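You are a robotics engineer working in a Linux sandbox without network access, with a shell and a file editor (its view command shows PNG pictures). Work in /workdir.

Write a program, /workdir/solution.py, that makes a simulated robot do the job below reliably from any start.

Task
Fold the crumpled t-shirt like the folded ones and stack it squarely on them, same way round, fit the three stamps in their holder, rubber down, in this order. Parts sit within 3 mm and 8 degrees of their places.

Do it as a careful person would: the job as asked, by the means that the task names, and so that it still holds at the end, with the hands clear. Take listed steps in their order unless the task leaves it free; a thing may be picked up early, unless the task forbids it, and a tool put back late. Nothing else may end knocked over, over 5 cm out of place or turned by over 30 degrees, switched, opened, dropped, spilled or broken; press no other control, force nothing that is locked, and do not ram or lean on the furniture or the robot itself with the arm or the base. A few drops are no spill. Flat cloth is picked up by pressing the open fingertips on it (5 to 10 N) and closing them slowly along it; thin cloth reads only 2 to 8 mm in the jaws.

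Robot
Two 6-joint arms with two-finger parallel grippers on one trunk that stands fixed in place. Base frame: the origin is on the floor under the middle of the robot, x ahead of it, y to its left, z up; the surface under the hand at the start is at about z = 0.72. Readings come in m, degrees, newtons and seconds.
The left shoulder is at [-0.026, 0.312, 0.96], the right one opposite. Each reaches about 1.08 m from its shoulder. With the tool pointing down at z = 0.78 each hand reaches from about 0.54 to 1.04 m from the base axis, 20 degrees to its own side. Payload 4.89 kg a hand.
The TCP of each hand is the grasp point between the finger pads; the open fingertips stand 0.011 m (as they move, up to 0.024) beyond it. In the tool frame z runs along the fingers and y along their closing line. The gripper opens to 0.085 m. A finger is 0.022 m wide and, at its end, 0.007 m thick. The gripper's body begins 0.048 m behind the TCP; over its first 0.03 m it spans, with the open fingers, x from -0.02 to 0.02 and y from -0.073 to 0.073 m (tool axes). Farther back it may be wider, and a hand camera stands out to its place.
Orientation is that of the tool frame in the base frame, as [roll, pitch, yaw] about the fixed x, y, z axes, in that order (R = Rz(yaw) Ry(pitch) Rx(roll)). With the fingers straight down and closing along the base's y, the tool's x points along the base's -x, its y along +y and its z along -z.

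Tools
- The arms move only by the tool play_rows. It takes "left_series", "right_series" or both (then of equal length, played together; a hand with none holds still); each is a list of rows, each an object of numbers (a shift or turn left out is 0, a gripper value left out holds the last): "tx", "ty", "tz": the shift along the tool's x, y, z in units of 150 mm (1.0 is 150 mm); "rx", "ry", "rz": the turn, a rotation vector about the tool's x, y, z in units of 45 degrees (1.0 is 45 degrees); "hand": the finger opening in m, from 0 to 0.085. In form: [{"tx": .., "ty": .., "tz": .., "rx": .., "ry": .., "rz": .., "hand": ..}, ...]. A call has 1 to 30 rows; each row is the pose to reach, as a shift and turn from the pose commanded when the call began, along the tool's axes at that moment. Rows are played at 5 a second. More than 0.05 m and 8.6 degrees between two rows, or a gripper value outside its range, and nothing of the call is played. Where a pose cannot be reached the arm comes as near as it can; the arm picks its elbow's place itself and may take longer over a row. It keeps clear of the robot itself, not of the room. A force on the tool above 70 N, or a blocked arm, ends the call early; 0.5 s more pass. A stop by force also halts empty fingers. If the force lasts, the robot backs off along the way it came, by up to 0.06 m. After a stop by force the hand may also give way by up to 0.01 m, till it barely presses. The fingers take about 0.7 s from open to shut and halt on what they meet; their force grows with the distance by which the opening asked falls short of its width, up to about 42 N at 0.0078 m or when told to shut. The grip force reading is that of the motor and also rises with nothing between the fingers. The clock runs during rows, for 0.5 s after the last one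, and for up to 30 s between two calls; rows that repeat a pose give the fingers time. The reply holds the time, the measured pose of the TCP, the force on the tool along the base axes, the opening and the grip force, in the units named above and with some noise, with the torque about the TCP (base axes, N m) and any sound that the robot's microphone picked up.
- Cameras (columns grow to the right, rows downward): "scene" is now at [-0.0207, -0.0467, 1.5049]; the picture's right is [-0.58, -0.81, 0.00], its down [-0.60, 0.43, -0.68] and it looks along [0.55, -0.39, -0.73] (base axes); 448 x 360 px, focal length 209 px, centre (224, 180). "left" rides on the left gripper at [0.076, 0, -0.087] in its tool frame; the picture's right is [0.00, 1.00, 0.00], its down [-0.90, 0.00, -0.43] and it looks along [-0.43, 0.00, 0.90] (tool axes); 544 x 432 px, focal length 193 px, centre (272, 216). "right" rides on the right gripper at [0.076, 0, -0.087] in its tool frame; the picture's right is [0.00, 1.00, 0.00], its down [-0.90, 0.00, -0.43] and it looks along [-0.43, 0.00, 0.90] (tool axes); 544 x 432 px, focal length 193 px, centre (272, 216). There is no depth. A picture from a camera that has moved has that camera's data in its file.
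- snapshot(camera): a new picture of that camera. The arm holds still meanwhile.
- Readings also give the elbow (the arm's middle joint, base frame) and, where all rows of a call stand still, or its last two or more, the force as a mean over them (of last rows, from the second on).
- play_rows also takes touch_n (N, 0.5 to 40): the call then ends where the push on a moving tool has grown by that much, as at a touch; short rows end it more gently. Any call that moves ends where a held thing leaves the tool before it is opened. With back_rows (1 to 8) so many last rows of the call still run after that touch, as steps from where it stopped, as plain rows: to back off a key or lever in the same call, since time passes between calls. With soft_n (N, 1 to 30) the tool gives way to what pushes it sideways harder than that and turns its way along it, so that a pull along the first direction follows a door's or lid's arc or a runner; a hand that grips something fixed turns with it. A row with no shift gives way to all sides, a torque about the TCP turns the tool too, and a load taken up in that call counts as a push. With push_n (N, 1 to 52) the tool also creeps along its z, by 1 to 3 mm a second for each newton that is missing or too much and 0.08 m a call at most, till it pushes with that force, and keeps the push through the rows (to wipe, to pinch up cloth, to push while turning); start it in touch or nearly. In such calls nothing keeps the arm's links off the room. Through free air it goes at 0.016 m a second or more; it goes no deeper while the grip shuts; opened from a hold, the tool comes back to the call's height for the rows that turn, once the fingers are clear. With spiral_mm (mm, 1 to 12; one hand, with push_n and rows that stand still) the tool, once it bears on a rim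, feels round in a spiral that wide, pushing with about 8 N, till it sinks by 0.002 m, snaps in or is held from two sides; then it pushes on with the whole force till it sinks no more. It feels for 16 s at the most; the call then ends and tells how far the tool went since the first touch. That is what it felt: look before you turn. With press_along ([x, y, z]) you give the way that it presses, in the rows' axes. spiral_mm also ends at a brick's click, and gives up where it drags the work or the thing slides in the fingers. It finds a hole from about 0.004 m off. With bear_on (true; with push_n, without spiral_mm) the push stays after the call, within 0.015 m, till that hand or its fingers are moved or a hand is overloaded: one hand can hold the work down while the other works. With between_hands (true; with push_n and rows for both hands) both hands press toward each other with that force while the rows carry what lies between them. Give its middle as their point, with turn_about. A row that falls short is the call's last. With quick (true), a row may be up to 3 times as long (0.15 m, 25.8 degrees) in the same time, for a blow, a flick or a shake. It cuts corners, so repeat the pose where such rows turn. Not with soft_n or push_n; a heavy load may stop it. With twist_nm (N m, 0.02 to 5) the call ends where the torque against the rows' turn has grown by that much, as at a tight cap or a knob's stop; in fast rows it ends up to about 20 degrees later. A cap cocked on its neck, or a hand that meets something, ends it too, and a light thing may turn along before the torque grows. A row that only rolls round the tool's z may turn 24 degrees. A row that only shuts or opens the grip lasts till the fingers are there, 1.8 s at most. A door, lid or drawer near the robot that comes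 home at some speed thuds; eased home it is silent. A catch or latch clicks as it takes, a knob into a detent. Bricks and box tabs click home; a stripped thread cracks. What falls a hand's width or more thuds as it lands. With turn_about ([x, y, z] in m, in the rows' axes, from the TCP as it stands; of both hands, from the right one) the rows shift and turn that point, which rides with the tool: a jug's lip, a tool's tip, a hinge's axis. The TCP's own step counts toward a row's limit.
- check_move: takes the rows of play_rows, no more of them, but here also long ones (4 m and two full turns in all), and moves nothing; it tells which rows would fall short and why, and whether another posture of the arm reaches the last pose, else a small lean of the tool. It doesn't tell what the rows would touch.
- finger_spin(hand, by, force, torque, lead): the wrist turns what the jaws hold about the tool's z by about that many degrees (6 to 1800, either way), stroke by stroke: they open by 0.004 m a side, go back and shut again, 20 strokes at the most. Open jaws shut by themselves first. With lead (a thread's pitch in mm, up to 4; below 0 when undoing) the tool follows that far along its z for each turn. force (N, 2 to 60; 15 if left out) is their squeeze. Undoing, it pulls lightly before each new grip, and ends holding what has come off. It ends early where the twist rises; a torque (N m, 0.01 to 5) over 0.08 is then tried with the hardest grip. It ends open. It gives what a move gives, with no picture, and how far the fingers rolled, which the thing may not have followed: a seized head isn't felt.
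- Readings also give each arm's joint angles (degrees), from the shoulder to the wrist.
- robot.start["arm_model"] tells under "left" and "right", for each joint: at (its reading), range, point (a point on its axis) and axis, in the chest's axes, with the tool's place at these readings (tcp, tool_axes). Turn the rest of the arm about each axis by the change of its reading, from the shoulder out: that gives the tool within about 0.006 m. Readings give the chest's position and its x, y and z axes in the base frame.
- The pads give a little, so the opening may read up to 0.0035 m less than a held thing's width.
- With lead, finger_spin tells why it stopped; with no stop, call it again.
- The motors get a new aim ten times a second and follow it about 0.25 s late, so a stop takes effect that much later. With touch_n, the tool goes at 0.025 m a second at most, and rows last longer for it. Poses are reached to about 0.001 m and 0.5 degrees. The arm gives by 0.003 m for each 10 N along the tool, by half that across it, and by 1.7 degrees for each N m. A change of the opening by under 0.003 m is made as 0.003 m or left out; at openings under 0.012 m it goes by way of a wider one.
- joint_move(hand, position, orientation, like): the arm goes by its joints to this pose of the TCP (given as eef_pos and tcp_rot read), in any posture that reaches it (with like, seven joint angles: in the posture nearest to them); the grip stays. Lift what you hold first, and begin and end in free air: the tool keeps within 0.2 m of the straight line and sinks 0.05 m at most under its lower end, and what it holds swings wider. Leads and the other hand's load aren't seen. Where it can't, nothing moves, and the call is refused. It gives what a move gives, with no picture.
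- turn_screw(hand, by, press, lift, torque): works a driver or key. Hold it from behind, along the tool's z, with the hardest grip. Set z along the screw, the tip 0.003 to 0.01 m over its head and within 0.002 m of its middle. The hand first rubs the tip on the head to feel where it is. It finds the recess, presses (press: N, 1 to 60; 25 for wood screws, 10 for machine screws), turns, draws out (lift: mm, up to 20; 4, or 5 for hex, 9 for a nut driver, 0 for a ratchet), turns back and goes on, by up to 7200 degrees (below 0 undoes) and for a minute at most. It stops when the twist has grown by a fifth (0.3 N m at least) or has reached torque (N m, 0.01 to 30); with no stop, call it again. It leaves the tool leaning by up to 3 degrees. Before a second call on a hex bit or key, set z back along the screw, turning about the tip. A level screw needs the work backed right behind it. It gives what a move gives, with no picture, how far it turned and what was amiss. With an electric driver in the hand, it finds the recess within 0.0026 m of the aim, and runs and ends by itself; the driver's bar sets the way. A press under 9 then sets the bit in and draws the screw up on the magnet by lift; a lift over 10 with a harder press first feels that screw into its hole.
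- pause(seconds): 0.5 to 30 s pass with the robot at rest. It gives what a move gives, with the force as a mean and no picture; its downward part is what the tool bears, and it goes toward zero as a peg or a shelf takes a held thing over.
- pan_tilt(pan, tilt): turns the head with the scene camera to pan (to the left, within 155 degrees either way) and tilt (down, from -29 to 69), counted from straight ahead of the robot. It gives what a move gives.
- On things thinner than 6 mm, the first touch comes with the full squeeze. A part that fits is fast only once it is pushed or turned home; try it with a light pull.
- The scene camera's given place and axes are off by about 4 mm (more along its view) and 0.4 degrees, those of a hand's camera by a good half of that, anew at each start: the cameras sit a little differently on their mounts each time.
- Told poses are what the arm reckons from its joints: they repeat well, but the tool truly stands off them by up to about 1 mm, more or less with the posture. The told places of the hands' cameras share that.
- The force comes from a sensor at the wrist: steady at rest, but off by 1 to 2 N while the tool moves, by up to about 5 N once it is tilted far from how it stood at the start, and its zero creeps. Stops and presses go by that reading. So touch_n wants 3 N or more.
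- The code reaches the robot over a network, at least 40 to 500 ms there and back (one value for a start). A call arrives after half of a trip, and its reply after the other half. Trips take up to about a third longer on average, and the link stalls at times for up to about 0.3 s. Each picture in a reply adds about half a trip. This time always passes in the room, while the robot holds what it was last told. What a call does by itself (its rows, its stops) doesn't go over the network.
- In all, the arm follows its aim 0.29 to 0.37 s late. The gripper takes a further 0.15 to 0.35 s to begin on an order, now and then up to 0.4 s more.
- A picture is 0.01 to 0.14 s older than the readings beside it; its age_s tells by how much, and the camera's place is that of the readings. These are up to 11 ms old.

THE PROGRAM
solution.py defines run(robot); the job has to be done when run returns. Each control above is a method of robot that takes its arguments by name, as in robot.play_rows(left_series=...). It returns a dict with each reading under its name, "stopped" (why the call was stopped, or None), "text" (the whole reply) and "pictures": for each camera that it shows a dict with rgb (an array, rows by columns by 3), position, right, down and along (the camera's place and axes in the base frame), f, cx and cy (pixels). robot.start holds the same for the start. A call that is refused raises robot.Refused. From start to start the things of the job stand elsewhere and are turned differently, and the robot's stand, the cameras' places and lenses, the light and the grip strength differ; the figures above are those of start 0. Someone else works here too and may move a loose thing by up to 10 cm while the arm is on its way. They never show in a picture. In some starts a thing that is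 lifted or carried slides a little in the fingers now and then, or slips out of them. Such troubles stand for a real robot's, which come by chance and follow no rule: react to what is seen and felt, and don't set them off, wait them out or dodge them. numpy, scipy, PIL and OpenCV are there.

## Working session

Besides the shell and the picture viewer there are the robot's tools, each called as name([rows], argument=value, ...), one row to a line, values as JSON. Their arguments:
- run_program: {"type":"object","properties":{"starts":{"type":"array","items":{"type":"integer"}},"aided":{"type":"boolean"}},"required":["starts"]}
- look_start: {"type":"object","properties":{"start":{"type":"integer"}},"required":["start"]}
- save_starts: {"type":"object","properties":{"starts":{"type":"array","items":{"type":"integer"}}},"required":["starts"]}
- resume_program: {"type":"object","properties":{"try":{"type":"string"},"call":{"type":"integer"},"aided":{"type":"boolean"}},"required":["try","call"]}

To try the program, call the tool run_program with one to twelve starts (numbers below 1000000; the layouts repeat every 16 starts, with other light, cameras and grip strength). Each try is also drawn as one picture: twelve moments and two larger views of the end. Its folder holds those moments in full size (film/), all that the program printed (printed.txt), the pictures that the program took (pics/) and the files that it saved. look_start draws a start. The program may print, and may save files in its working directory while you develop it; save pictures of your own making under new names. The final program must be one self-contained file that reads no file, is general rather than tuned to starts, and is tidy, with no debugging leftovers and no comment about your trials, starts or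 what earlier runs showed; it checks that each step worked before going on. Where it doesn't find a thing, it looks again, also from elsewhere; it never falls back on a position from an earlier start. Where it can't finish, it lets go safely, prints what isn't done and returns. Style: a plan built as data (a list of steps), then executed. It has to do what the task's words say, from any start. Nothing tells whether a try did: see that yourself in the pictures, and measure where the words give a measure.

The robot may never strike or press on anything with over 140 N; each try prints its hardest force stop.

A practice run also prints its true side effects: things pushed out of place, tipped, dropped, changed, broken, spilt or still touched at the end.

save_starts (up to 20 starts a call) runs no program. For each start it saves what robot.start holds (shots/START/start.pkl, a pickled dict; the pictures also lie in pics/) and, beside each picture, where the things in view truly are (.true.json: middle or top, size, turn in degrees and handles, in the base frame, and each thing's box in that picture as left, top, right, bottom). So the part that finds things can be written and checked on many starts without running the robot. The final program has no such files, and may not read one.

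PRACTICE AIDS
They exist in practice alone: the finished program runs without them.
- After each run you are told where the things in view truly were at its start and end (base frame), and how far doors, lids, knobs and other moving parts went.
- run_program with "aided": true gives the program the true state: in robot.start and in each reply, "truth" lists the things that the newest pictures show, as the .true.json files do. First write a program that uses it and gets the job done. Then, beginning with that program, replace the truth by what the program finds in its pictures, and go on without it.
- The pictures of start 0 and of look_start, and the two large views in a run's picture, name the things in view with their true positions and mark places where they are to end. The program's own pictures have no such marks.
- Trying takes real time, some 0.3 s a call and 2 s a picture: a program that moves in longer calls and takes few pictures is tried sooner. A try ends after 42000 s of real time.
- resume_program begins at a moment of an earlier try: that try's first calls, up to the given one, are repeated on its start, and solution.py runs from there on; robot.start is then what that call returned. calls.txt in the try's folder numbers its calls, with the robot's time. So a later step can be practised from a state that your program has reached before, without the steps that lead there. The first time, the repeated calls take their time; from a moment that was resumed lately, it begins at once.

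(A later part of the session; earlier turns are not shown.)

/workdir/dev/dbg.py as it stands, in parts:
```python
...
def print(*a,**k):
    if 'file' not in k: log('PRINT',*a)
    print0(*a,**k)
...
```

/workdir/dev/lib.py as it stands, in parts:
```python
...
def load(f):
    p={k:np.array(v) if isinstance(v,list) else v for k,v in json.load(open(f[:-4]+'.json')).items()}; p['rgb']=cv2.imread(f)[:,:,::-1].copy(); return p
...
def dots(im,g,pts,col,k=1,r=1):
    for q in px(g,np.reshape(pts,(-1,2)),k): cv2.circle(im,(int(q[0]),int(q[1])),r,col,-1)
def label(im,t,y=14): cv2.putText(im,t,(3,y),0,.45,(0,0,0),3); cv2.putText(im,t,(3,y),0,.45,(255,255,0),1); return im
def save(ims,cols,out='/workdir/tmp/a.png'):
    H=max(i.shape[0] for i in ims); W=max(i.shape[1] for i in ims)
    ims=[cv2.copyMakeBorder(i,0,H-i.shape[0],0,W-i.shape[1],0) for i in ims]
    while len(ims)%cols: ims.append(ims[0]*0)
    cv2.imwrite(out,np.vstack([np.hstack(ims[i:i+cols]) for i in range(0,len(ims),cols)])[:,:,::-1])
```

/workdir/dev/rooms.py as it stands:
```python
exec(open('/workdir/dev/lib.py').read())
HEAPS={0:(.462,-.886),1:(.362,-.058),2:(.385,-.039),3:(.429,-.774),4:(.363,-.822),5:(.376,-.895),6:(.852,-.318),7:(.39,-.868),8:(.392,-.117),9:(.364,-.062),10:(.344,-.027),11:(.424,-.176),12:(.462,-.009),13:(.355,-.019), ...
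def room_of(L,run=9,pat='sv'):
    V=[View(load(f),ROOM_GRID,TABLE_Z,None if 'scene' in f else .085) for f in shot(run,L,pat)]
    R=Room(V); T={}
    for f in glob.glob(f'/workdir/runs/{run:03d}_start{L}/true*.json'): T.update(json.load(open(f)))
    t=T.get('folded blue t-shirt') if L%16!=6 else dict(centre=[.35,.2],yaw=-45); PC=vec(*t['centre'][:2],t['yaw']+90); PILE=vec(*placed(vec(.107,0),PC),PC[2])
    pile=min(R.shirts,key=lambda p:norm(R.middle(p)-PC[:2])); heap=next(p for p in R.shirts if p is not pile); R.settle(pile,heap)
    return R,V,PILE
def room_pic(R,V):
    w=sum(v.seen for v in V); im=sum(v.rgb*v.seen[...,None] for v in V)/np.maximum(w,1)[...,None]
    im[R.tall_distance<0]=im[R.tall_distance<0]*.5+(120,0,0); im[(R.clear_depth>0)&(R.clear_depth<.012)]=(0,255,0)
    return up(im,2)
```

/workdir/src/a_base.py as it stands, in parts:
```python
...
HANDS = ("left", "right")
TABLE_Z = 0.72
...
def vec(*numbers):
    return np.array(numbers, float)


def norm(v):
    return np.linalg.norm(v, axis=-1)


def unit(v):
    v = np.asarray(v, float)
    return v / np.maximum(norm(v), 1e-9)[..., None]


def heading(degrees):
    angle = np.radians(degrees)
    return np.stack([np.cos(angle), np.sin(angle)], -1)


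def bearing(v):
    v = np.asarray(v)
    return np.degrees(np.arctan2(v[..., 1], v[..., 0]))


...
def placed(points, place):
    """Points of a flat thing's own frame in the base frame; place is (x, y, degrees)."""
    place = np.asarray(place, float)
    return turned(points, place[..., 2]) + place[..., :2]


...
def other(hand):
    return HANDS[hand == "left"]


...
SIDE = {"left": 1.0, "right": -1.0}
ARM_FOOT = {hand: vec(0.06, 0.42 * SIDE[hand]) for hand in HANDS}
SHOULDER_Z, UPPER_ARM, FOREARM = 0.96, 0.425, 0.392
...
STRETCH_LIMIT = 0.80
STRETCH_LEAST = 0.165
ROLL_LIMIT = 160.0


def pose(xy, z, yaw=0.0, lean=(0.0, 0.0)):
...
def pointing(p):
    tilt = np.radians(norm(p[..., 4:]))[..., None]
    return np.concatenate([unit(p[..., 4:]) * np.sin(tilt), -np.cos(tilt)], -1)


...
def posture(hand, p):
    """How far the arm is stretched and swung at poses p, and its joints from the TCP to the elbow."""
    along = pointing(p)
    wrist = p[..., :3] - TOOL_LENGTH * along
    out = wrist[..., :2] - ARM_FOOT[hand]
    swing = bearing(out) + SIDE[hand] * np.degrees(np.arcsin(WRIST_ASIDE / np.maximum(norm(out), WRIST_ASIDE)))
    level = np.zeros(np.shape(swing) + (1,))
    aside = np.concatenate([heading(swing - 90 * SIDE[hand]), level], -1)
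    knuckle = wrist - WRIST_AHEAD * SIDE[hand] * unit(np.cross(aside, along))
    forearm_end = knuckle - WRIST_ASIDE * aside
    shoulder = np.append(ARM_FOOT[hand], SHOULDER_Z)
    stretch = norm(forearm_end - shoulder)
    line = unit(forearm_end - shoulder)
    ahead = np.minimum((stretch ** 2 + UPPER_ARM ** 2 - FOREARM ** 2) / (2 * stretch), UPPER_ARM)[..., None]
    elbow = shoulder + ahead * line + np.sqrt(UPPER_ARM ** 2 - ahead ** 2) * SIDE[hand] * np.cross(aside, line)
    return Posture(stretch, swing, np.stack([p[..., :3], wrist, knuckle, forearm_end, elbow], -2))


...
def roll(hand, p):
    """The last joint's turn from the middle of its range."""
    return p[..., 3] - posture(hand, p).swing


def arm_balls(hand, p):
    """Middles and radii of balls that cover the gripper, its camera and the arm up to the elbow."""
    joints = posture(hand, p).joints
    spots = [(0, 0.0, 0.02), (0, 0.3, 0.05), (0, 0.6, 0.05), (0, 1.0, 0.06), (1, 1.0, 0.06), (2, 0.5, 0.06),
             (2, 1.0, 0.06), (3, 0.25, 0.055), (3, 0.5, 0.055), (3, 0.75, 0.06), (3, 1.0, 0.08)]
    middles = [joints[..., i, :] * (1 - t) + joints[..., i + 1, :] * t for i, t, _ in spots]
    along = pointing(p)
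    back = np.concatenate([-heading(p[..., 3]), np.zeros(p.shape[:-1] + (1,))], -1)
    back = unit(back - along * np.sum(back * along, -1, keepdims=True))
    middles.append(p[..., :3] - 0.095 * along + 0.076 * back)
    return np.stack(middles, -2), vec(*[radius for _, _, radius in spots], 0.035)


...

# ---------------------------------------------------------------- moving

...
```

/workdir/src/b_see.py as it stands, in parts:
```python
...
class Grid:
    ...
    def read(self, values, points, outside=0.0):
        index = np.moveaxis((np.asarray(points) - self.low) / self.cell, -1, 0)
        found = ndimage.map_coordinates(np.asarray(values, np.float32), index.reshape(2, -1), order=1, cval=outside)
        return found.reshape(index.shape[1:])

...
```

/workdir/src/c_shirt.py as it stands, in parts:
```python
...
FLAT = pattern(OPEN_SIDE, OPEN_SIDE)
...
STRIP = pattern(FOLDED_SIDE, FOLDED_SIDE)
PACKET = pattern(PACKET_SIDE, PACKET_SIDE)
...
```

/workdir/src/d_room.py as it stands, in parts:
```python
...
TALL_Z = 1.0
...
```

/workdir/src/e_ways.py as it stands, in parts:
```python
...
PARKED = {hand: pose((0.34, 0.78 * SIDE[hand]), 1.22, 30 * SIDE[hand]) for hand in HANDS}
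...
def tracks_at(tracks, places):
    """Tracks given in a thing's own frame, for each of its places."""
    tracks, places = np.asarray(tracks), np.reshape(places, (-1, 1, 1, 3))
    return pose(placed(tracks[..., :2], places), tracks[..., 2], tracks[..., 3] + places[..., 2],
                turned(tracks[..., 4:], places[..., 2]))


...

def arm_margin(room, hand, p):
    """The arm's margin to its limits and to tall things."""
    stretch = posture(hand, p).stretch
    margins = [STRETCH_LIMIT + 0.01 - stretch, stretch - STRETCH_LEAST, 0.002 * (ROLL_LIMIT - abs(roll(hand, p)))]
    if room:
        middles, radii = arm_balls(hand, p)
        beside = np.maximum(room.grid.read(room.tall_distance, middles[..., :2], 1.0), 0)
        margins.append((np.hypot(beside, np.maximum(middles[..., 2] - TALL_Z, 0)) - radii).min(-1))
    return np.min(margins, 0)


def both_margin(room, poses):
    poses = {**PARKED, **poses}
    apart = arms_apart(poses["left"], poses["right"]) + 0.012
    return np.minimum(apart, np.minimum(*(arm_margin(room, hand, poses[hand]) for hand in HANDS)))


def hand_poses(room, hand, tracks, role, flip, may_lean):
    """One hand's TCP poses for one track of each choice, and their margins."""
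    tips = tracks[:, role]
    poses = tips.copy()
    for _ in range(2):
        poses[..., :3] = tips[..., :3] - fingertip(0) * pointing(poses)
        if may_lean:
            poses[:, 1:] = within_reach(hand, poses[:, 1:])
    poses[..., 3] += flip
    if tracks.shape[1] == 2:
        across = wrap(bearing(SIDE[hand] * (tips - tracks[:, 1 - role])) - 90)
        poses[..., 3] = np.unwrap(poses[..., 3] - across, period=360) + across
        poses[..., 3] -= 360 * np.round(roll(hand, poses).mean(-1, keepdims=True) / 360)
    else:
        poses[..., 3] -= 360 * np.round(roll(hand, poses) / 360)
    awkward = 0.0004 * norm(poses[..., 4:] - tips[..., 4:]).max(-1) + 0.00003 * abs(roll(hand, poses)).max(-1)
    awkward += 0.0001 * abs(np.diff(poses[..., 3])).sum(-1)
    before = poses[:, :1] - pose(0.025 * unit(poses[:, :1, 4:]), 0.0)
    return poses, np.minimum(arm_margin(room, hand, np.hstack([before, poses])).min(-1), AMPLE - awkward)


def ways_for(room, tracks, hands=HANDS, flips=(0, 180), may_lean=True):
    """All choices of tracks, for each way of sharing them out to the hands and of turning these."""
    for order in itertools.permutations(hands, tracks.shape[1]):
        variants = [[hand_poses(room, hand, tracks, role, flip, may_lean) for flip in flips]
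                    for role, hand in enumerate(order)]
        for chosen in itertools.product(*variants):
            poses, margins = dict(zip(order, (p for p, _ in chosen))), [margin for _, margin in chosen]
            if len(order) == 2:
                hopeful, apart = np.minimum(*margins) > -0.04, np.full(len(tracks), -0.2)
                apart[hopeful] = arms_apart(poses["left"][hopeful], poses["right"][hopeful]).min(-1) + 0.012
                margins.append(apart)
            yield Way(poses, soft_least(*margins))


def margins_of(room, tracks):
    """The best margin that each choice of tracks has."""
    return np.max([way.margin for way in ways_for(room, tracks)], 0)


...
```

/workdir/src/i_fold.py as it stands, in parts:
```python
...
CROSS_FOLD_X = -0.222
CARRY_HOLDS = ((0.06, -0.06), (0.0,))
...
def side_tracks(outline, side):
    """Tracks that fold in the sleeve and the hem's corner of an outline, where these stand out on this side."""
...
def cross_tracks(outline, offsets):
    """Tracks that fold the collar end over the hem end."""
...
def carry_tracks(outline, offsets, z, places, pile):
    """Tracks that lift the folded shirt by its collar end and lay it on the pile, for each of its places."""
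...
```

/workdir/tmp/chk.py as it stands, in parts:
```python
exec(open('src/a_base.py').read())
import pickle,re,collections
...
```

```bash
cd /workdir; python - <<'E'
import re
s=open('src/a_base.py').read()
a=s.index('def arm_balls'); b=s.index('# ---------------------------------------------------------------- moving')
new='''def arm_links(hand, p):
    """The ends of capsules that cover the arm, from the jaws and the camera to the shoulder."""
    _, swing, joints = posture(hand, p)
    tcp, wrist, knuckle, forearm_end, elbow = np.moveaxis(joints, -2, 0)
    along, aside, back = pointing(p), level(swing - 90 * SIDE[hand]), level(p[..., 3] + 180)
    back = unit(back - along * dot(back, along))
    jaws, lens, across = tcp - 0.03 * along, tcp - 0.1 * along, 0.05 * np.cross(along, back)
    shoulder = np.broadcast_to(np.append(ARM_FOOT[hand], SHOULDER_Z), tcp.shape)
    ends = [(jaws - across, jaws + across), (lens, lens + 0.075 * back), (tcp - 0.09 * along, wrist - 0.04 * along),
            (wrist, knuckle), (knuckle, forearm_end), (forearm_end, elbow), (elbow, elbow + 0.16 * aside),
            (elbow + 0.144 * aside, shoulder + 0.144 * aside), (shoulder + 0.135 * aside, shoulder)]
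    return np.stack([np.stack(pair, -2) for pair in ends], -3)


def capsules_apart(first, first_radii, second, second_radii):
    """The least gap between two sets of capsules."""
    (a, a_end), (b, b_end) = np.moveaxis(first[..., None, :, :], -2, 0), np.moveaxis(second[..., None, :, :, :], -2, 0)
    u, v, w = a_end - a, b_end - b, a - b
    uu, vv, uv, uw, vw = dot(u, u), dot(v, v), dot(u, v), dot(u, w), dot(v, w)
    s = np.clip((uv * vw - vv * uw) / (uu * vv - uv ** 2 + 1e-12), 0, 1)
    t = np.clip((uv * s + vw) / vv, 0, 1)
    s = np.clip((uv * t - uw) / uu, 0, 1)
    return (norm(w + s * u - t * v) - first_radii[:, None] - second_radii).min((-1, -2))


def arms_apart(left, right):
    return capsules_apart(arm_links("left", left), LINK_RADII, arm_links("right", right), LINK_RADII)


'''
s=s[:a]+new+s[b:]
s=s.replace('''def heading(degrees):''','''def dot(a, b):
    return np.einsum("...i,...i", a, b)[..., None]


def heading(degrees):''')
s=s.replace('''def bearing(v):''','''def level(degrees):
    return np.concatenate([heading(degrees), np.zeros(np.shape(degrees) + (1,))], -1)


def bearing(v):''')
s=s.replace('''    level = np.zeros(np.shape(swing) + (1,))
    aside = np.concatenate([heading(swing - 90 * SIDE[hand]), level], -1)
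''','''    aside = level(swing - 90 * SIDE[hand])
''')
s=s.replace('''ROLL_LIMIT = 160.0
''','''ROLL_LIMIT = 160.0
LINK_RADII = vec(0.02, 0.02, 0.037, 0.041, 0.045, 0.045, 0.09, 0.05, 0.097)
''')
open('src/a_base.py','w').write(s)
E
cat > tmp/t.py <<'E'
exec(open('/workdir/src/a_base.py').read())
import pickle,time
np.set_printoptions(precision=3,suppress=True,linewidth=200)
POS,NEG,BP,BN=pickle.load(open('tmp/cal.pkl','rb'))
P=np.array([x[:2] for x in POS]);N=np.array(NEG)
t=time.time(); ap=arms_apart(P[:,0],P[:,1]); an=arms_apart(N[:,0],N[:,1]); print(time.time()-t)
print('pos',np.percentile(ap,[0,5,25,50,75,90,95,99,100])); print('neg',np.percentile(an,[0,1,5,25,50]))
names='jaw cam tool w2 w1 fore elbow upper house'.split()
def parts(h,p):
    L=arm_links(h,p); out={}
    for k,(seg,r,n) in dict(edge=([(.14,-.55,.785),(.14,.55,.785)],.03,6),mast=([(0,0,.8),(0,0,1.5)],.0,9),col=([(*ARM_FOOT[h],.8),(*ARM_FOOT[h],.96)],.0,5),ocol=([(*ARM_FOOT[other(h)],.8),(*ARM_FOOT[other(h)],.96)],.0,9)).items():
        out[k]=capsules_apart(L[:n],LINK_RADII[:n],np.array([seg],float),vec(r))
    out['own']=capsules_apart(L[:3],LINK_RADII[:3],L[7:],LINK_RADII[7:])
    return out
A=np.array([list(parts(h,p).values()) for h,p,_ in BP]); B=np.array([list(parts(h,p).values()) for h,p in BN])
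print('neg min',np.percentile(B,[0,1,3,10],axis=0))
for (h,p,sh),a in zip(BP,A):
    if a[0]>0.008: print(h,p,sh,a)
print((A[:,0]<=.008).sum(), np.percentile(A[A[:,0]<=.008,0],[0,25,50,75,100]))
E
python tmp/t.py | cut -c1-150 | head -100
```

```text
0.02048516273498535
pos [-0.04  -0.029 -0.013 -0.007 -0.003  0.002  0.007  0.015  0.028]
neg [-0.108 -0.045 -0.038 -0.027 -0.012]
neg min [[-0.012 -0.039  0.106  0.193 -0.01 ]
 [-0.005 -0.028  0.12   0.209  0.002]
 [ 0.001  0.001  0.121  0.236  0.048]
 [ 0.014  0.059  0.142  0.323  0.104]]
right [   0.123   -0.655    0.913 -118.67    12.977   -5.877] 0.014 [ 0.127  0.213  0.158  0.587 -0.02 ]
right [ 0.211 -0.161  0.94  68.024 -0.294 37.831] 0.005 [ 0.142  0.201  0.142  0.571 -0.02 ]
left [  0.197   0.269   0.944  37.067  -5.764 -36.657] 0.065 [ 0.113 -0.055  0.129  0.39  -0.092]
left [  0.291   0.257   0.97   65.803  24.089 -21.639] 0.005 [ 0.16   0.134  0.151  0.49  -0.003]
right [  0.083  -0.131   0.809 149.936   0.      0.005] 0.01 [0.012 0.115 0.136 0.49  0.123]
left [  0.159   0.028   1.103 -64.294  41.766   9.122] 0.004 [ 0.258 -0.038  0.375  0.429  0.275]
right [  0.238  -0.65    0.925 -89.096  23.413 -13.428] 0.01 [ 0.129  0.104  0.131  0.493 -0.016]
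left [ 0.325  0.459  0.933 77.036 24.698 -8.427] 0.021 [ 0.15  -0.043  0.147  0.395 -0.014]
left [ 0.101 -0.07   0.809 13.503 -0.     0.003] 0.006 [0.01  0.025 0.339 0.285 0.32 ]
right [  0.119   0.129   0.826   5.538  40.181 -10.855] 0.016 [0.016 0.025 0.445 0.221 0.37 ]
left [  0.274   0.242   0.886  10.408   3.933 -22.281] 0.009 [ 0.115  0.172  0.123  0.613 -0.014]
left [  0.256  -0.111   0.77  -67.419  31.01  -29.422] 0.006 [0.009 0.017 0.283 0.316 0.178]
left [ 0.152  0.703  0.943 74.861 32.433 18.541] 0.004 [ 0.17   0.274  0.165  0.644 -0.014]
right [  0.216  -0.604   0.925 -11.325  13.42   -1.557] 0.007 [ 0.137  0.069  0.163  0.491 -0.007]
left [ 0.073  0.223  0.906 12.117 -0.002  0.003] 0.006 [ 0.112  0.173  0.128  0.575 -0.011]
right [ 0.151  0.009  1.1   32.47  44.466  6.909] 0.015 [ 0.27  -0.023  0.362  0.384  0.285]
left [  0.288   0.266   0.954 102.237  11.87  -33.242] 0.013 [ 0.161  0.043  0.172  0.469 -0.018]
left [   0.152    0.053    0.9   -146.297   43.828   10.202] 0.016 [ 0.075 -0.021  0.269  0.413  0.223]
right [   0.159   -0.356    1.103 -149.308  -13.528    3.677] 0.006 [0.292 0.053 0.189 0.484 0.061]
right [  0.098  -0.056   1.101 -36.611  31.857 -30.172] 0.012 [ 0.283 -0.015  0.358  0.416  0.259]
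right [  0.248  -0.356   0.935  75.201 -10.84    6.972] 0.005 [ 0.151  0.107  0.144  0.587 -0.016]
right [  0.322  -0.459   1.107 -20.647  22.378 -12.561] 0.022 [ 0.335 -0.009  0.24   0.44   0.114]
right [ 0.365 -0.353  1.104 -3.619 30.42  28.42 ] 0.005 [ 0.326 -0.044  0.253  0.441  0.09 ]
right [ 0.29  -0.2    0.917 19.822  5.39  41.502] 0.008 [ 0.152  0.13   0.131  0.606 -0.015]
right [  0.255   0.295   0.8   -51.818  42.001   6.691] 0.007 [ 0.014 -0.019  0.538  0.099  0.327]
right [  0.104   0.065   0.912 110.147  28.447  -1.811] 0.004 [ 0.11  -0.02   0.367  0.317  0.301]
right [  0.135  -0.016   1.1    75.507  40.765 -19.057] 0.008 [ 0.257 -0.015  0.404  0.417  0.303]
right [   0.164   -0.265    0.856 -122.553  -36.92     8.034] 0.013 [ 0.049  0.173  0.173  0.608 -0.014]
left [   0.077    0.12     0.809 -158.039   -0.      -0.   ] 0.006 [0.02  0.101 0.146 0.475 0.133]
right [  0.138  -0.087   0.826 -42.662  38.634 -15.513] 0.009 [ 0.016 -0.012  0.241  0.412  0.214]
left [ 0.201  0.359  1.106 77.598 -0.    -0.   ] 0.005 [0.301 0.065 0.185 0.475 0.064]
right [ 0.234 -0.275  0.925 54.877  9.85   9.243] 0.008 [ 0.123  0.201  0.121  0.612 -0.013]
left [  0.095  -0.018   1.101 -25.535  28.888   4.59 ] 0.01 [ 0.287 -0.016  0.42   0.368  0.322]
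93 [-0.029 -0.015 -0.005  0.001  0.008]
```

```bash
cd /workdir; python - <<'E'
s=open('src/a_base.py').read()
s=s.replace('''LINK_RADII = vec(0.02, 0.02, 0.037, 0.041, 0.045, 0.045, 0.09, 0.05, 0.097)
''','''LINK_RADII = vec(0.02, 0.02, 0.037, 0.041, 0.045, 0.045, 0.09, 0.05, 0.097)
TRUNK = np.array([[(0.14, -0.55, 0.785), (0.14, 0.55, 0.785)], [(-0.086, 0, 0.8), (-0.086, 0, 1.5)]])
TRUNK_RADII = vec(0.035, 0.07)
''')
s=s.replace('''def arms_apart(left, right):
    return capsules_apart(arm_links("left", left), LINK_RADII, arm_links("right", right), LINK_RADII)
''','''def arms_apart(left, right):
    return capsules_apart(arm_links("left", left), LINK_RADII, arm_links("right", right), LINK_RADII) - 0.01


def clear_of_itself(links):
    """The gap of an arm to the trunk, and of its hand to its own upper arm."""
    trunk = capsules_apart(links[..., :7, :, :], LINK_RADII[:7], TRUNK, TRUNK_RADII)
    own = capsules_apart(links[..., :3, :, :], LINK_RADII[:3], links[..., 7:, :, :], LINK_RADII[7:])
    return np.minimum(trunk, own) - 0.008
''')
open('src/a_base.py','w').write(s)
s=open('src/e_ways.py').read()
old=s[s.index('def arm_margin'):s.index('def hand_poses')]
new='''def arm_margin(room, hand, p):
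    """The arm's margin to its limits, to the trunk and to tall things."""
    stretch, links = posture(hand, p).stretch, arm_links(hand, p)
    margins = [STRETCH_LIMIT + 0.01 - stretch, stretch - STRETCH_LEAST, 0.002 * (ROLL_LIMIT - abs(roll(hand, p))),
               clear_of_itself(links)]
    if room:
        spots = np.stack([links[..., :7, 0, :], links[..., :7, :, :].mean(-2), links[..., :7, 1, :]], -3)
        beside = np.maximum(room.grid.read(room.tall_distance, spots[..., :2], 1.0), 0)
        gaps = np.hypot(beside, np.maximum(spots[..., 2] - TALL_Z, 0)) - LINK_RADII[:7]
        margins.append(gaps.min((-1, -2)) - 0.012)
    return np.min(margins, 0)


def both_margin(room, poses):
    poses = {**PARKED, **poses}
    apart = arms_apart(poses["left"], poses["right"])
    return np.minimum(apart, np.minimum(*(arm_margin(room, hand, poses[hand]) for hand in HANDS)))


'''
s=s.replace(old,new).replace('.min(-1) + 0.012\n','.min(-1)\n')
open('src/e_ways.py','w').write(s)
E
cat > tmp/t.py <<'E'
exec(open('/workdir/dev/rooms.py').read())
ims=[]
for L in [0,1,3,4,5,6,8,9,10,11,13,14]:
    R,V,PILE=room_of(L); t=time.time()
    footprint = np.vstack([FLAT[0][::5], [(0.03, 0), (-0.46, 0.14), (-0.46, -0.14)]])
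    places, clear = R.places(footprint, 2500)
    folded = np.column_stack([placed(vec(2 * CROSS_FOLD_X, 0), places), places[:, 2] + 180])
    two, one = (margins_of(R, carry_tracks(PACKET[0], offsets, TABLE_Z, folded, PILE)) for offsets in CARRY_HOLDS)
    folds = side_tracks(FLAT[0], 1), side_tracks(FLAT[0], -1), cross_tracks(STRIP[0], (0.068, -0.068))
    F=[margins_of(R, tracks_at(tracks, places)) for tracks in folds]
    f=np.min(F+[clear+.01],0); i=f.argmax(); g=np.minimum(f,two); j=g.argmax()
    print(L,'pile',PILE.round(2),'fold %.3f'%f[i],places[i].round(2),'n>0',(f>0).sum(),'one %.3f'%one[i],'| two best %.3f'%two.max(),'with fold %.3f'%g[j],places[j].round(2),(g>0).sum(),'t %.1f'%(time.time()-t))
    im=room_pic(R,V); dots(im,R.grid,placed(FLAT[0],places[i]),(255,255,0),2); dots(im,R.grid,placed(PACKET[0],PILE),(255,0,255),2); ims.append(label(im,str(L)))
save(ims,3)
E
python tmp/t.py
```

```text
0 pile [ 0.48 -0.15  1.  ] fold 0.022 [   0.41    0.13 -140.  ] n>0 61 one 0.049 | two best 0.029 with fold -0.039 [   0.29    0.22 -170.  ] 0 t 7.1
1 pile [0.44 0.6  1.  ] fold 0.022 [ 0.64  0.26 50.  ] n>0 79 one 0.037 | two best -0.061 with fold -0.061 [   0.27    0.19 -180.  ] 0 t 7.0
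3 pile [ 0.49 -0.15  1.  ] fold 0.022 [   0.41    0.13 -140.  ] n>0 67 one 0.049 | two best 0.028 with fold -0.054 [  0.43   0.49 120.  ] 0 t 6.9
4 pile [ 0.49 -0.12  6.  ] fold 0.018 [   0.43    0.16 -140.  ] n>0 26 one 0.049 | two best 0.027 with fold -0.069 [  0.39   0.54 120.  ] 0 t 6.6
5 pile [ 0.49 -0.15  1.  ] fold 0.021 [   0.41    0.13 -140.  ] n>0 54 one 0.049 | two best 0.029 with fold -0.054 [  0.43   0.49 120.  ] 0 t 7.1
6 pile [ 0.43  0.28 45.  ] fold 0.004 [  0.81  -0.1  -30.  ] n>0 3 one 0.043 | two best 0.027 with fold -0.007 [   0.45    0.01 -180.  ] 0 t 7.8
8 pile [0.48 0.57 3.  ] fold 0.024 [ 0.71  0.2  40.  ] n>0 119 one 0.036 | two best -0.014 with fold -0.014 [   0.31   -0.06 -150.  ] 0 t 7.6
9 pile [0.44 0.7  1.  ] fold 0.005 [ 0.65  0.29 40.  ] n>0 3 one 0.042 | two best -0.100 with fold -0.100 [   0.32    0.2  -170.  ] 0 t 6.5
10 pile [0.39 0.65 1.  ] fold 0.008 [ 0.65  0.24 40.  ] n>0 10 one 0.042 | two best -0.200 with fold -0.200 [   0.29    0.22 -180.  ] 0 t 6.0
11 pile [0.49 0.56 0.  ] fold 0.025 [ 0.74  0.18 30.  ] n>0 163 one 0.037 | two best -0.016 with fold -0.016 [   0.36   -0.01 -150.  ] 0 t 7.0
13 pile [0.44 0.7  1.  ] fold 0.003 [ 0.62  0.29 50.  ] n>0 3 one 0.042 | two best -0.100 with fold -0.100 [   0.29    0.2  -170.  ] 0 t 6.6
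14 pile [0.44 0.58 4.  ] fold 0.018 [ 0.64  0.24 50.  ] n>0 46 one 0.013 | two best -0.047 with fold -0.047 [   0.25    0.17 -180.  ] 0 t 7.2
```

View /workdir/tmp/a.png

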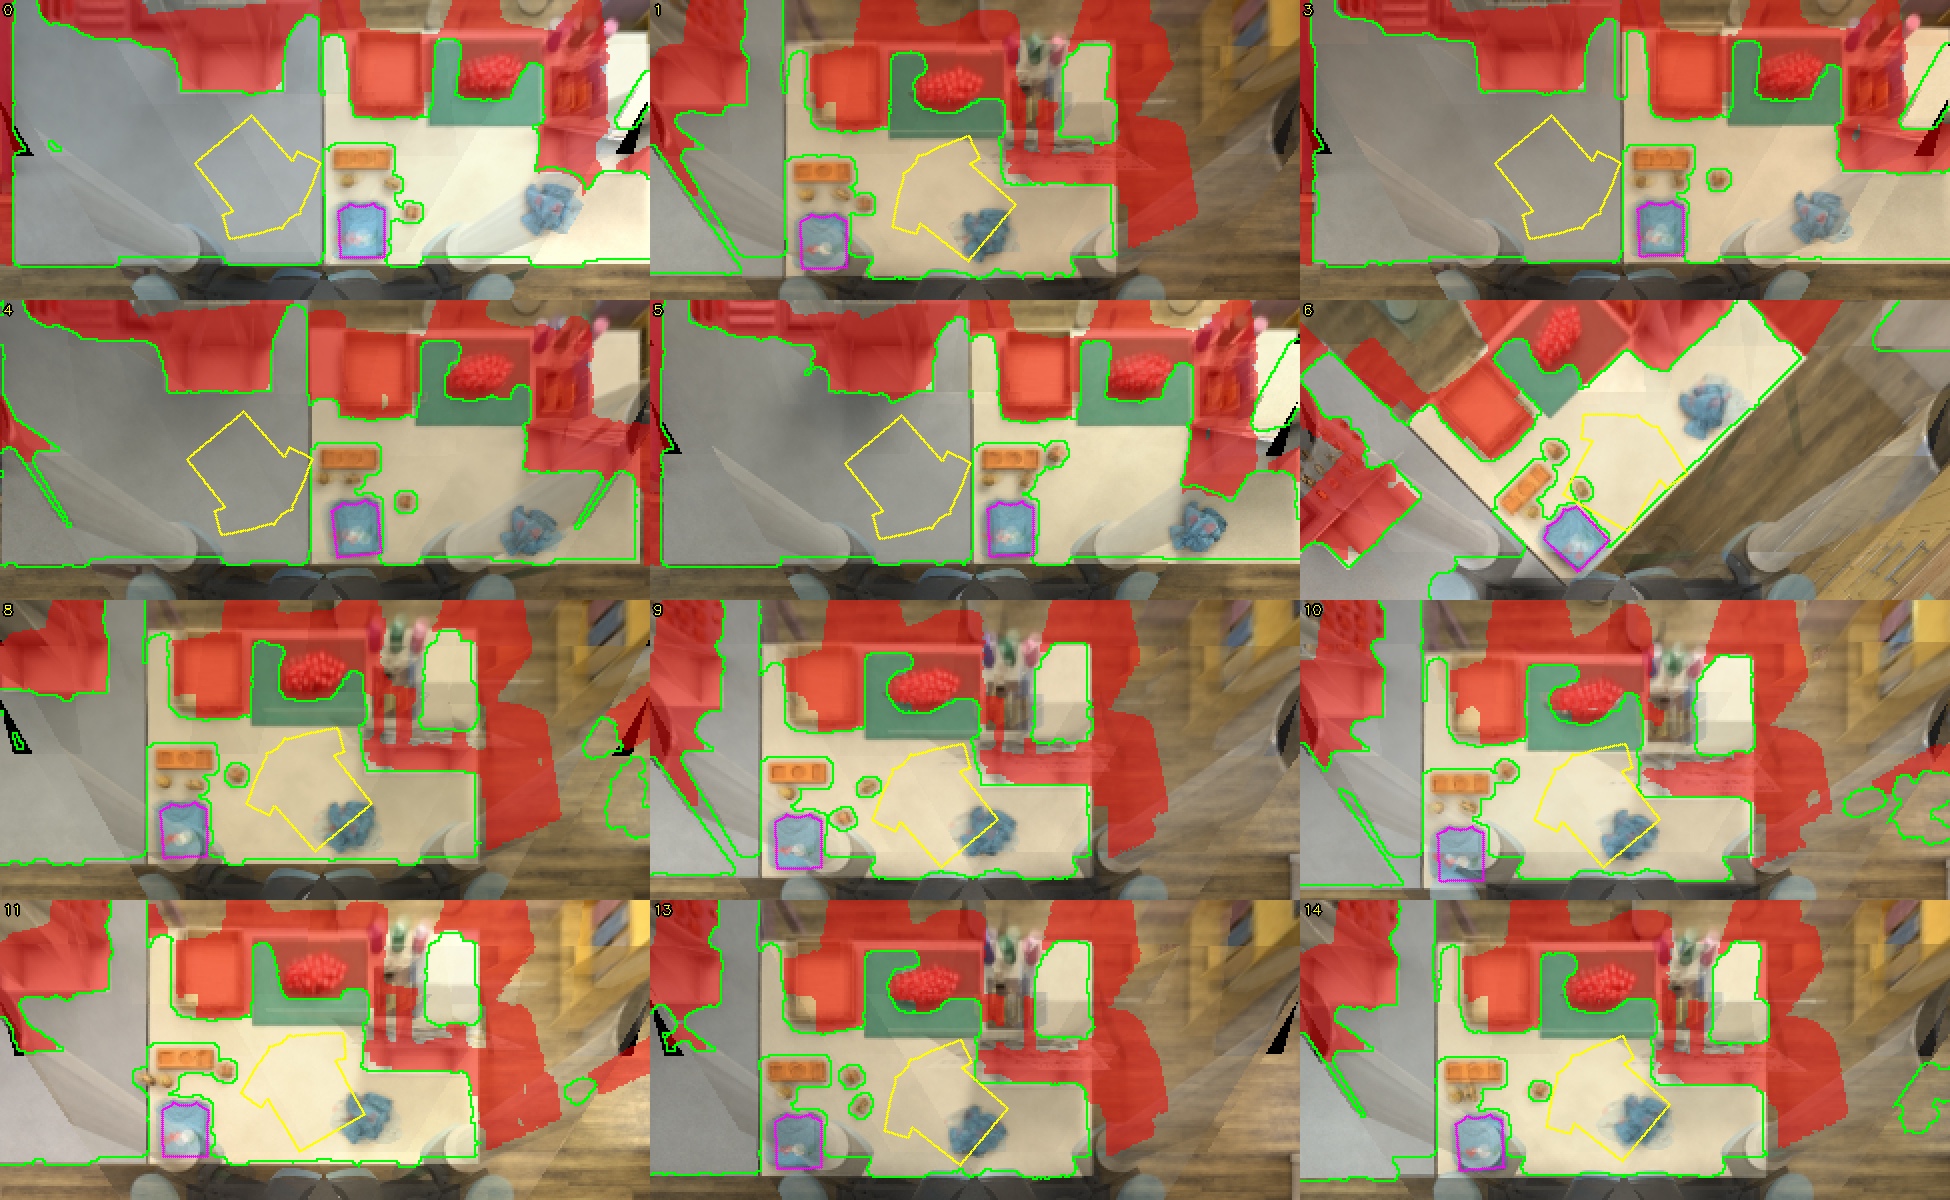

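```bash
cd /workdir; python - <<'E'
import json,glob
for L in (0,1):
    fs=sorted(glob.glob(f'runs/012_start{L}/true*.json'))
    last=None
    for f in fs:
        t=json.load(open(f)).get('blue t-shirt')
        if t and t!=last and int(f[-8:-5])>60: print(L,f[-8:-5],{k:v for k,v in t.items() if k not in('name','box')})
        last=t
    print(json.load(open(fs[-1]))['folded blue t-shirt'])
E
cat dev/stack.py; ls runs/012_start0 | grep -v "^s[0-9]\|^true"
```

```text
0 061 {'centre': [0.706, 0.347, 0.727], 'corners': [[0.752, 0.596, 0.726], [0.495, 0.384, 0.724], [0.645, 0.12, 0.724], [0.819, 0.212, 0.738]], 'top_z': 0.745, 'own_corners': [[0.501, 0.374, 0.725], [0.646, 0.131, 0.722], [0.699, 0.174, 0.732], [0.716, 0.602, 0.733]], 'lies_open': 0.6, 'neck': [0.655, 0.414, 0.724]}
0 064 {'centre': [0.706, 0.347, 0.727], 'corners': [[0.752, 0.596, 0.726], [0.495, 0.384, 0.724], [0.645, 0.119, 0.728], [0.819, 0.212, 0.738]], 'top_z': 0.745, 'own_corners': [[0.501, 0.374, 0.725], [0.646, 0.129, 0.723], [0.699, 0.173, 0.732], [0.716, 0.602, 0.733]], 'lies_open': 0.6, 'neck': [0.655, 0.414, 0.724]}
0 070 {'centre': [0.505, 0.196, 0.725], 'corners': [[0.481, 0.472, 0.731], [0.286, 0.161, 0.733], [0.609, -0.004, 0.733], [0.75, 0.31, 0.724]], 'top_z': 0.767, 'own_corners': [[0.741, 0.315, 0.726], [0.486, 0.465, 0.723], [0.325, 0.195, 0.721], [0.599, -0.003, 0.724]], 'lies_open': 0.9, 'neck': [0.421, 0.019, 0.722]}
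0 073 {'centre': [0.505, 0.196, 0.725], 'corners': [[0.481, 0.472, 0.731], [0.286, 0.161, 0.733], [0.608, -0.004, 0.733], [0.75, 0.31, 0.724]], 'top_z': 0.767, 'own_corners': [[0.741, 0.315, 0.726], [0.486, 0.465, 0.723], [0.325, 0.195, 0.721], [0.599, -0.003, 0.724]], 'lies_open': 0.9, 'neck': [0.421, 0.019, 0.722]}
0 080 {'centre': [0.511, 0.226, 0.726], 'corners': [[0.469, 0.497, 0.722], [0.296, 0.166, 0.731], [0.582, 0.024, 0.728], [0.728, 0.324, 0.735]], 'top_z': 0.759, 'own_corners': [[0.477, 0.491, 0.722], [0.706, 0.33, 0.722], [0.601, 0.092, 0.721], [0.338, 0.197, 0.721]], 'lies_open': 0.84, 'neck': [0.457, 0.114, 0.742]}
0 085 {'centre': [0.511, 0.226, 0.726], 'corners': [[0.469, 0.497, 0.723], [0.296, 0.166, 0.731], [0.583, 0.023, 0.724], [0.728, 0.324, 0.735]], 'top_z': 0.758, 'own_corners': [[0.477, 0.491, 0.722], [0.706, 0.33, 0.722], [0.601, 0.092, 0.721], [0.338, 0.197, 0.721]], 'lies_open': 0.83, 'neck': [0.457, 0.114, 0.742]}
0 093 {'centre': [0.68, 0.255, 0.726], 'corners': [[0.769, 0.517, 0.731], [0.493, 0.34, 0.728], [0.563, 0.128, 0.733], [0.776, 0.032, 0.738]], 'top_z': 0.744, 'own_corners': [[0.749, 0.527, 0.722], [0.581, 0.333, 0.721], [0.733, 0.029, 0.73], [0.494, 0.329, 0.729]], 'lies_open': 0.59, 'neck': [0.612, 0.106, 0.722]}
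0 096 {'centre': [0.68, 0.255, 0.726], 'corners': [[0.769, 0.517, 0.731], [0.493, 0.34, 0.728], [0.563, 0.128, 0.733], [0.776, 0.032, 0.738]], 'top_z': 0.744, 'own_corners': [[0.749, 0.527, 0.723], [0.581, 0.333, 0.721], [0.733, 0.029, 0.73], [0.494, 0.329, 0.729]], 'lies_open': 0.59, 'neck': [0.612, 0.106, 0.722]}
0 102 {'centre': [0.517, 0.409, 0.732], 'corners': [[0.483, 0.641, 0.731], [0.39, 0.65, 0.732], [0.525, 0.224, 0.748], [0.647, 0.241, 0.726]], 'top_z': 0.762, 'own_corners': [[0.399, 0.652, 0.727], [0.532, 0.513, 0.725], [0.595, 0.268, 0.721], [0.473, 0.416, 0.721]], 'lies_open': 0.42, 'neck': [0.541, 0.24, 0.762]}
0 105 {'centre': [0.517, 0.409, 0.732], 'corners': [[0.484, 0.641, 0.731], [0.389, 0.651, 0.728], [0.525, 0.224, 0.748], [0.647, 0.241, 0.726]], 'top_z': 0.762, 'own_corners': [[0.397, 0.652, 0.722], [0.532, 0.513, 0.725], [0.595, 0.268, 0.721], [0.473, 0.416, 0.721]], 'lies_open': 0.42, 'neck': [0.54, 0.24, 0.762]}
0 113 {'centre': [0.681, 0.378, 0.726], 'corners': [[0.758, 0.642, 0.722], [0.497, 0.471, 0.726], [0.559, 0.255, 0.733], [0.77, 0.16, 0.733]], 'top_z': 0.744, 'own_corners': [[0.754, 0.644, 0.73], [0.602, 0.45, 0.722], [0.717, 0.147, 0.724], [0.497, 0.461, 0.727]], 'lies_open': 0.58, 'neck': [0.608, 0.231, 0.722]}
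0 116 {'centre': [0.681, 0.378, 0.726], 'corners': [[0.758, 0.642, 0.722], [0.497, 0.471, 0.726], [0.559, 0.255, 0.734], [0.77, 0.16, 0.734]], 'top_z': 0.745, 'own_corners': [[0.754, 0.644, 0.73], [0.602, 0.45, 0.722], [0.716, 0.147, 0.724], [0.497, 0.461, 0.727]], 'lies_open': 0.58, 'neck': [0.608, 0.231, 0.722]}
0 122 {'centre': [0.501, 0.289, 0.725], 'corners': [[0.564, 0.559, 0.731], [0.293, 0.299, 0.729], [0.522, 0.062, 0.742], [0.757, 0.319, 0.722]], 'top_z': 0.746, 'own_corners': [[0.566, 0.557, 0.722], [0.751, 0.325, 0.73], [0.485, 0.078, 0.722], [0.356, 0.328, 0.721]], 'lies_open': 0.83, 'neck': [0.376, 0.152, 0.722]}
0 125 {'centre': [0.501, 0.289, 0.725], 'corners': [[0.564, 0.558, 0.731], [0.293, 0.299, 0.729], [0.521, 0.061, 0.734], [0.757, 0.319, 0.722]], 'top_z': 0.746, 'own_corners': [[0.566, 0.557, 0.722], [0.751, 0.325, 0.73], [0.484, 0.078, 0.721], [0.356, 0.328, 0.721]], 'lies_open': 0.83, 'neck': [0.376, 0.152, 0.722]}
0 130 {'centre': [0.494, 0.301, 0.727], 'corners': [[0.571, 0.557, 0.731], [0.293, 0.314, 0.725], [0.399, 0.11, 0.736], [0.719, 0.377, 0.725]], 'top_z': 0.756, 'own_corners': [[0.572, 0.556, 0.722], [0.669, 0.404, 0.735], [0.432, 0.158, 0.742], [0.356, 0.328, 0.721]], 'lies_open': 0.7, 'neck': [0.375, 0.153, 0.722]}
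0 133 {'centre': [0.494, 0.301, 0.726], 'corners': [[0.571, 0.557, 0.731], [0.293, 0.314, 0.725], [0.399, 0.11, 0.737], [0.719, 0.377, 0.725]], 'top_z': 0.751, 'own_corners': [[0.572, 0.556, 0.722], [0.668, 0.404, 0.735], [0.433, 0.158, 0.743], [0.356, 0.328, 0.721]], 'lies_open': 0.7, 'neck': [0.375, 0.153, 0.722]}
0 141 {'centre': [0.491, 0.304, 0.728], 'corners': [[0.571, 0.557, 0.731], [0.293, 0.314, 0.725], [0.402, 0.111, 0.739], [0.717, 0.374, 0.729]], 'top_z': 0.766, 'own_corners': [[0.572, 0.556, 0.722], [0.663, 0.401, 0.735], [0.431, 0.159, 0.741], [0.356, 0.328, 0.721]], 'lies_open': 0.68, 'neck': [0.375, 0.153, 0.722]}
0 144 {'centre': [0.491, 0.304, 0.728], 'corners': [[0.57, 0.557, 0.731], [0.293, 0.317, 0.727], [0.402, 0.111, 0.739], [0.717, 0.374, 0.729]], 'top_z': 0.766, 'own_corners': [[0.572, 0.556, 0.722], [0.663, 0.401, 0.735], [0.431, 0.159, 0.741], [0.356, 0.328, 0.721]], 'lies_open': 0.68, 'neck': [0.375, 0.153, 0.722]}
0 149 {'centre': [0.509, 0.29, 0.73], 'corners': [[0.605, 0.512, 0.727], [0.324, 0.182, 0.724], [0.43, 0.11, 0.732], [0.717, 0.382, 0.729]], 'top_z': 0.763, 'own_corners': [[0.646, 0.476, 0.74], [0.662, 0.407, 0.735], [0.431, 0.16, 0.742], [0.403, 0.274, 0.747]], 'lies_open': 0.5, 'neck': [0.374, 0.154, 0.722]}
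0 152 {'centre': [0.509, 0.289, 0.729], 'corners': [[0.605, 0.512, 0.727], [0.325, 0.183, 0.722], [0.431, 0.11, 0.726], [0.717, 0.382, 0.729]], 'top_z': 0.763, 'own_corners': [[0.646, 0.476, 0.74], [0.662, 0.407, 0.735], [0.431, 0.159, 0.741], [0.402, 0.274, 0.747]], 'lies_open': 0.5, 'neck': [0.374, 0.155, 0.722]}
0 157 {'centre': [0.591, 0.371, 0.734], 'corners': [[0.605, 0.513, 0.722], [0.472, 0.367, 0.749], [0.606, 0.238, 0.74], [0.712, 0.378, 0.722]], 'top_z': 0.77, 'own_corners': [[0.646, 0.475, 0.737], [0.65, 0.411, 0.728], [0.576, 0.355, 0.726], [0.494, 0.383, 0.742]], 'lies_open': 0.26, 'neck': [0.67, 0.449, 0.729]}
0 162 {'centre': [0.591, 0.371, 0.734], 'corners': [[0.605, 0.513, 0.722], [0.472, 0.367, 0.749], [0.606, 0.238, 0.74], [0.712, 0.394, 0.746]], 'top_z': 0.77, 'own_corners': [[0.646, 0.475, 0.737], [0.65, 0.411, 0.723], [0.576, 0.355, 0.726], [0.494, 0.383, 0.742]], 'lies_open': 0.26, 'neck': [0.67, 0.45, 0.728]}
0 168 {'centre': [0.349, -0.155, 0.786], 'corners': [[0.468, -0.097, 0.778], [0.277, -0.085, 0.778], [0.278, -0.232, 0.765], [0.469, -0.197, 0.765]], 'top_z': 0.833, 'own_corners': [[0.448, -0.104, 0.77], [0.413, -0.189, 0.784], [0.336, -0.161, 0.812], [0.303, -0.098, 0.769]], 'lies_open': 0.21, 'neck': [0.459, -0.15, 0.775]}
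{'name': 'folded blue t-shirt', 'centre': [0.376, -0.15, 0.751], 'size': [0.189, 0.229, 0.021], 'yaw': -89.0, 'tilt': 0, 'foot_top_z': [0.741, 0.762]}
1 063 {'centre': [0.445, 0.133, 0.729], 'corners': [[0.576, 0.338, 0.723], [0.244, 0.079, 0.726], [0.362, -0.048, 0.73], [0.681, 0.211, 0.722]], 'top_z': 0.761, 'own_corners': [[0.588, 0.284, 0.727], [0.638, 0.24, 0.745], [0.359, 0.095, 0.733], [0.338, 0.067, 0.725]], 'lies_open': 0.54, 'neck': [0.285, 0.011, 0.722]}
1 066 {'centre': [0.445, 0.133, 0.728], 'corners': [[0.576, 0.338, 0.723], [0.243, 0.08, 0.724], [0.363, -0.049, 0.727], [0.681, 0.211, 0.722]], 'top_z': 0.761, 'own_corners': [[0.588, 0.284, 0.727], [0.638, 0.24, 0.745], [0.358, 0.095, 0.734], [0.338, 0.067, 0.725]], 'lies_open': 0.54, 'neck': [0.286, 0.011, 0.722]}
1 071 {'centre': [0.543, 0.209, 0.735], 'corners': [[0.566, 0.344, 0.736], [0.418, 0.231, 0.729], [0.53, 0.083, 0.75], [0.687, 0.198, 0.727]], 'top_z': 0.768, 'own_corners': [[0.588, 0.281, 0.725], [0.635, 0.239, 0.726], [0.556, 0.205, 0.725], [0.56, 0.222, 0.727]], 'lies_open': 0.28, 'neck': [0.629, 0.286, 0.728]}
1 076 {'centre': [0.544, 0.209, 0.733], 'corners': [[0.563, 0.344, 0.732], [0.418, 0.231, 0.729], [0.535, 0.085, 0.741], [0.687, 0.199, 0.726]], 'top_z': 0.769, 'own_corners': [[0.589, 0.281, 0.723], [0.635, 0.24, 0.726], [0.556, 0.205, 0.725], [0.56, 0.222, 0.726]], 'lies_open': 0.28, 'neck': [0.63, 0.286, 0.727]}
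1 082 {'centre': [0.572, 0.221, 0.739], 'corners': [[0.602, 0.328, 0.746], [0.459, 0.235, 0.733], [0.557, 0.102, 0.743], [0.69, 0.214, 0.751]], 'top_z': 0.774, 'own_corners': [[0.593, 0.272, 0.746], [0.636, 0.242, 0.745], [0.589, 0.205, 0.73], [0.595, 0.241, 0.729]], 'lies_open': 0.24, 'neck': [0.617, 0.278, 0.748]}
1 087 {'centre': [0.572, 0.222, 0.738], 'corners': [[0.567, 0.331, 0.74], [0.459, 0.235, 0.734], [0.559, 0.102, 0.744], [0.689, 0.231, 0.757]], 'top_z': 0.773, 'own_corners': [[0.595, 0.27, 0.74], [0.638, 0.241, 0.725], [0.589, 0.205, 0.73], [0.594, 0.24, 0.726]], 'lies_open': 0.23, 'neck': [0.624, 0.273, 0.741]}
1 093 {'centre': [0.319, 0.594, 0.783], 'corners': [[0.377, 0.686, 0.783], [0.211, 0.646, 0.786], [0.291, 0.493, 0.776], [0.435, 0.558, 0.767]], 'top_z': 0.819, 'own_corners': [[0.363, 0.635, 0.79], [0.398, 0.583, 0.787], [0.316, 0.583, 0.783], [0.314, 0.594, 0.796]], 'lies_open': 0.23, 'neck': [0.4, 0.633, 0.788]}
1 096 {'centre': [0.32, 0.594, 0.782], 'corners': [[0.377, 0.684, 0.779], [0.213, 0.647, 0.788], [0.292, 0.494, 0.777], [0.436, 0.558, 0.766]], 'top_z': 0.82, 'own_corners': [[0.363, 0.635, 0.78], [0.398, 0.585, 0.785], [0.317, 0.583, 0.783], [0.316, 0.595, 0.795]], 'lies_open': 0.23, 'neck': [0.4, 0.632, 0.769]}
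1 102 {'centre': [0.316, 0.597, 0.788], 'corners': [[0.262, 0.685, 0.778], [0.254, 0.521, 0.781], [0.39, 0.522, 0.774], [0.435, 0.65, 0.772]], 'top_z': 0.84, 'own_corners': [[0.37, 0.637, 0.788], [0.372, 0.546, 0.785], [0.309, 0.585, 0.806], [0.316, 0.592, 0.817]], 'lies_open': 0.21, 'neck': [0.415, 0.604, 0.783]}
{'name': 'folded blue t-shirt', 'centre': [0.333, 0.603, 0.751], 'size': [0.189, 0.229, 0.021], 'yaw': -89.0, 'tilt': 0, 'foot_top_z': [0.741, 0.762]}
# stack.py run start..: pile, packet and stacked pictures in the pile's frame
exec(open('/workdir/dev/lib.py').read())
run=int(sys.argv[1]); ims=[]; N=int(os.environ.get('N',4))
for L in sys.argv[2:]:
    fp=shot(run,L,'find_pile')[0]; p=load(fp); c=(p['position']+unit(p['along']*(0,0,1))*0)[:2]
    lg=open(f'/workdir/runs/{run:03d}_start{L}/log.txt').read(); import re
    P=vec(*map(float,re.search(r'find_pile packet \S+ \[([^\]]*)\]',lg)[1].split()))
    def pic(f,pl,z):
        g=Grid((-.27,-.15),(.06,.15),.0009); g.points=placed(g.points,pl); p=load(f); im=up(View(p,g,z).rgb); g=Grid((-.27,-.15),(.06,.15),.0009)
        dots(im,g,PACKET[0],(255,255,0),1,1); t=''
        if 'own' in p:
            for q,col in zip(p['own'],((255,0,0),(255,128,0),(0,255,0),(0,255,255),(255,0,255))): dots(im,g,unplaced(q[:2],pl),col,1,3)
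            s=truth(f)['blue t-shirt']; t=' %s top %.3f'%(s.get('size'),s['top_z'])
        return label(im,'%s:%s%s'%(L,os.path.basename(f)[1:4],t))
    row=[]
    for f in sorted(shot(run,L,'fold_across-find_shirt')+shot(run,L,'stack_shirt-find_shirt')+shot(run,L,'find_shirt')[-1:])[-1:]:
        m=re.search(r'\n%d snap.*\n(?:  #.*\n)*?  #.*packet \S+ \[([^\]]*)\]'%int(os.path.basename(f)[1:4]),lg)
        if m: row.append(pic(f,vec(*map(float,m[1].split())),.735))
    row+=[pic(f,P,.775) for f in shot(run,L,'stack_shirt-look')+shot(run,L,'on_pile')]
    ims+=row
save(ims,N)
calls.txt
film
film.png
log.txt
pics
printed.txt
solution.py
```

```bash
cd /workdir; N=9 K=.0032 python dev/seq.py 12 0 4 6 && python -c "
import cv2; print(cv2.imread('/workdir/tmp/a.png').shape)"
```

```text
(1917, 1917, 3)
```

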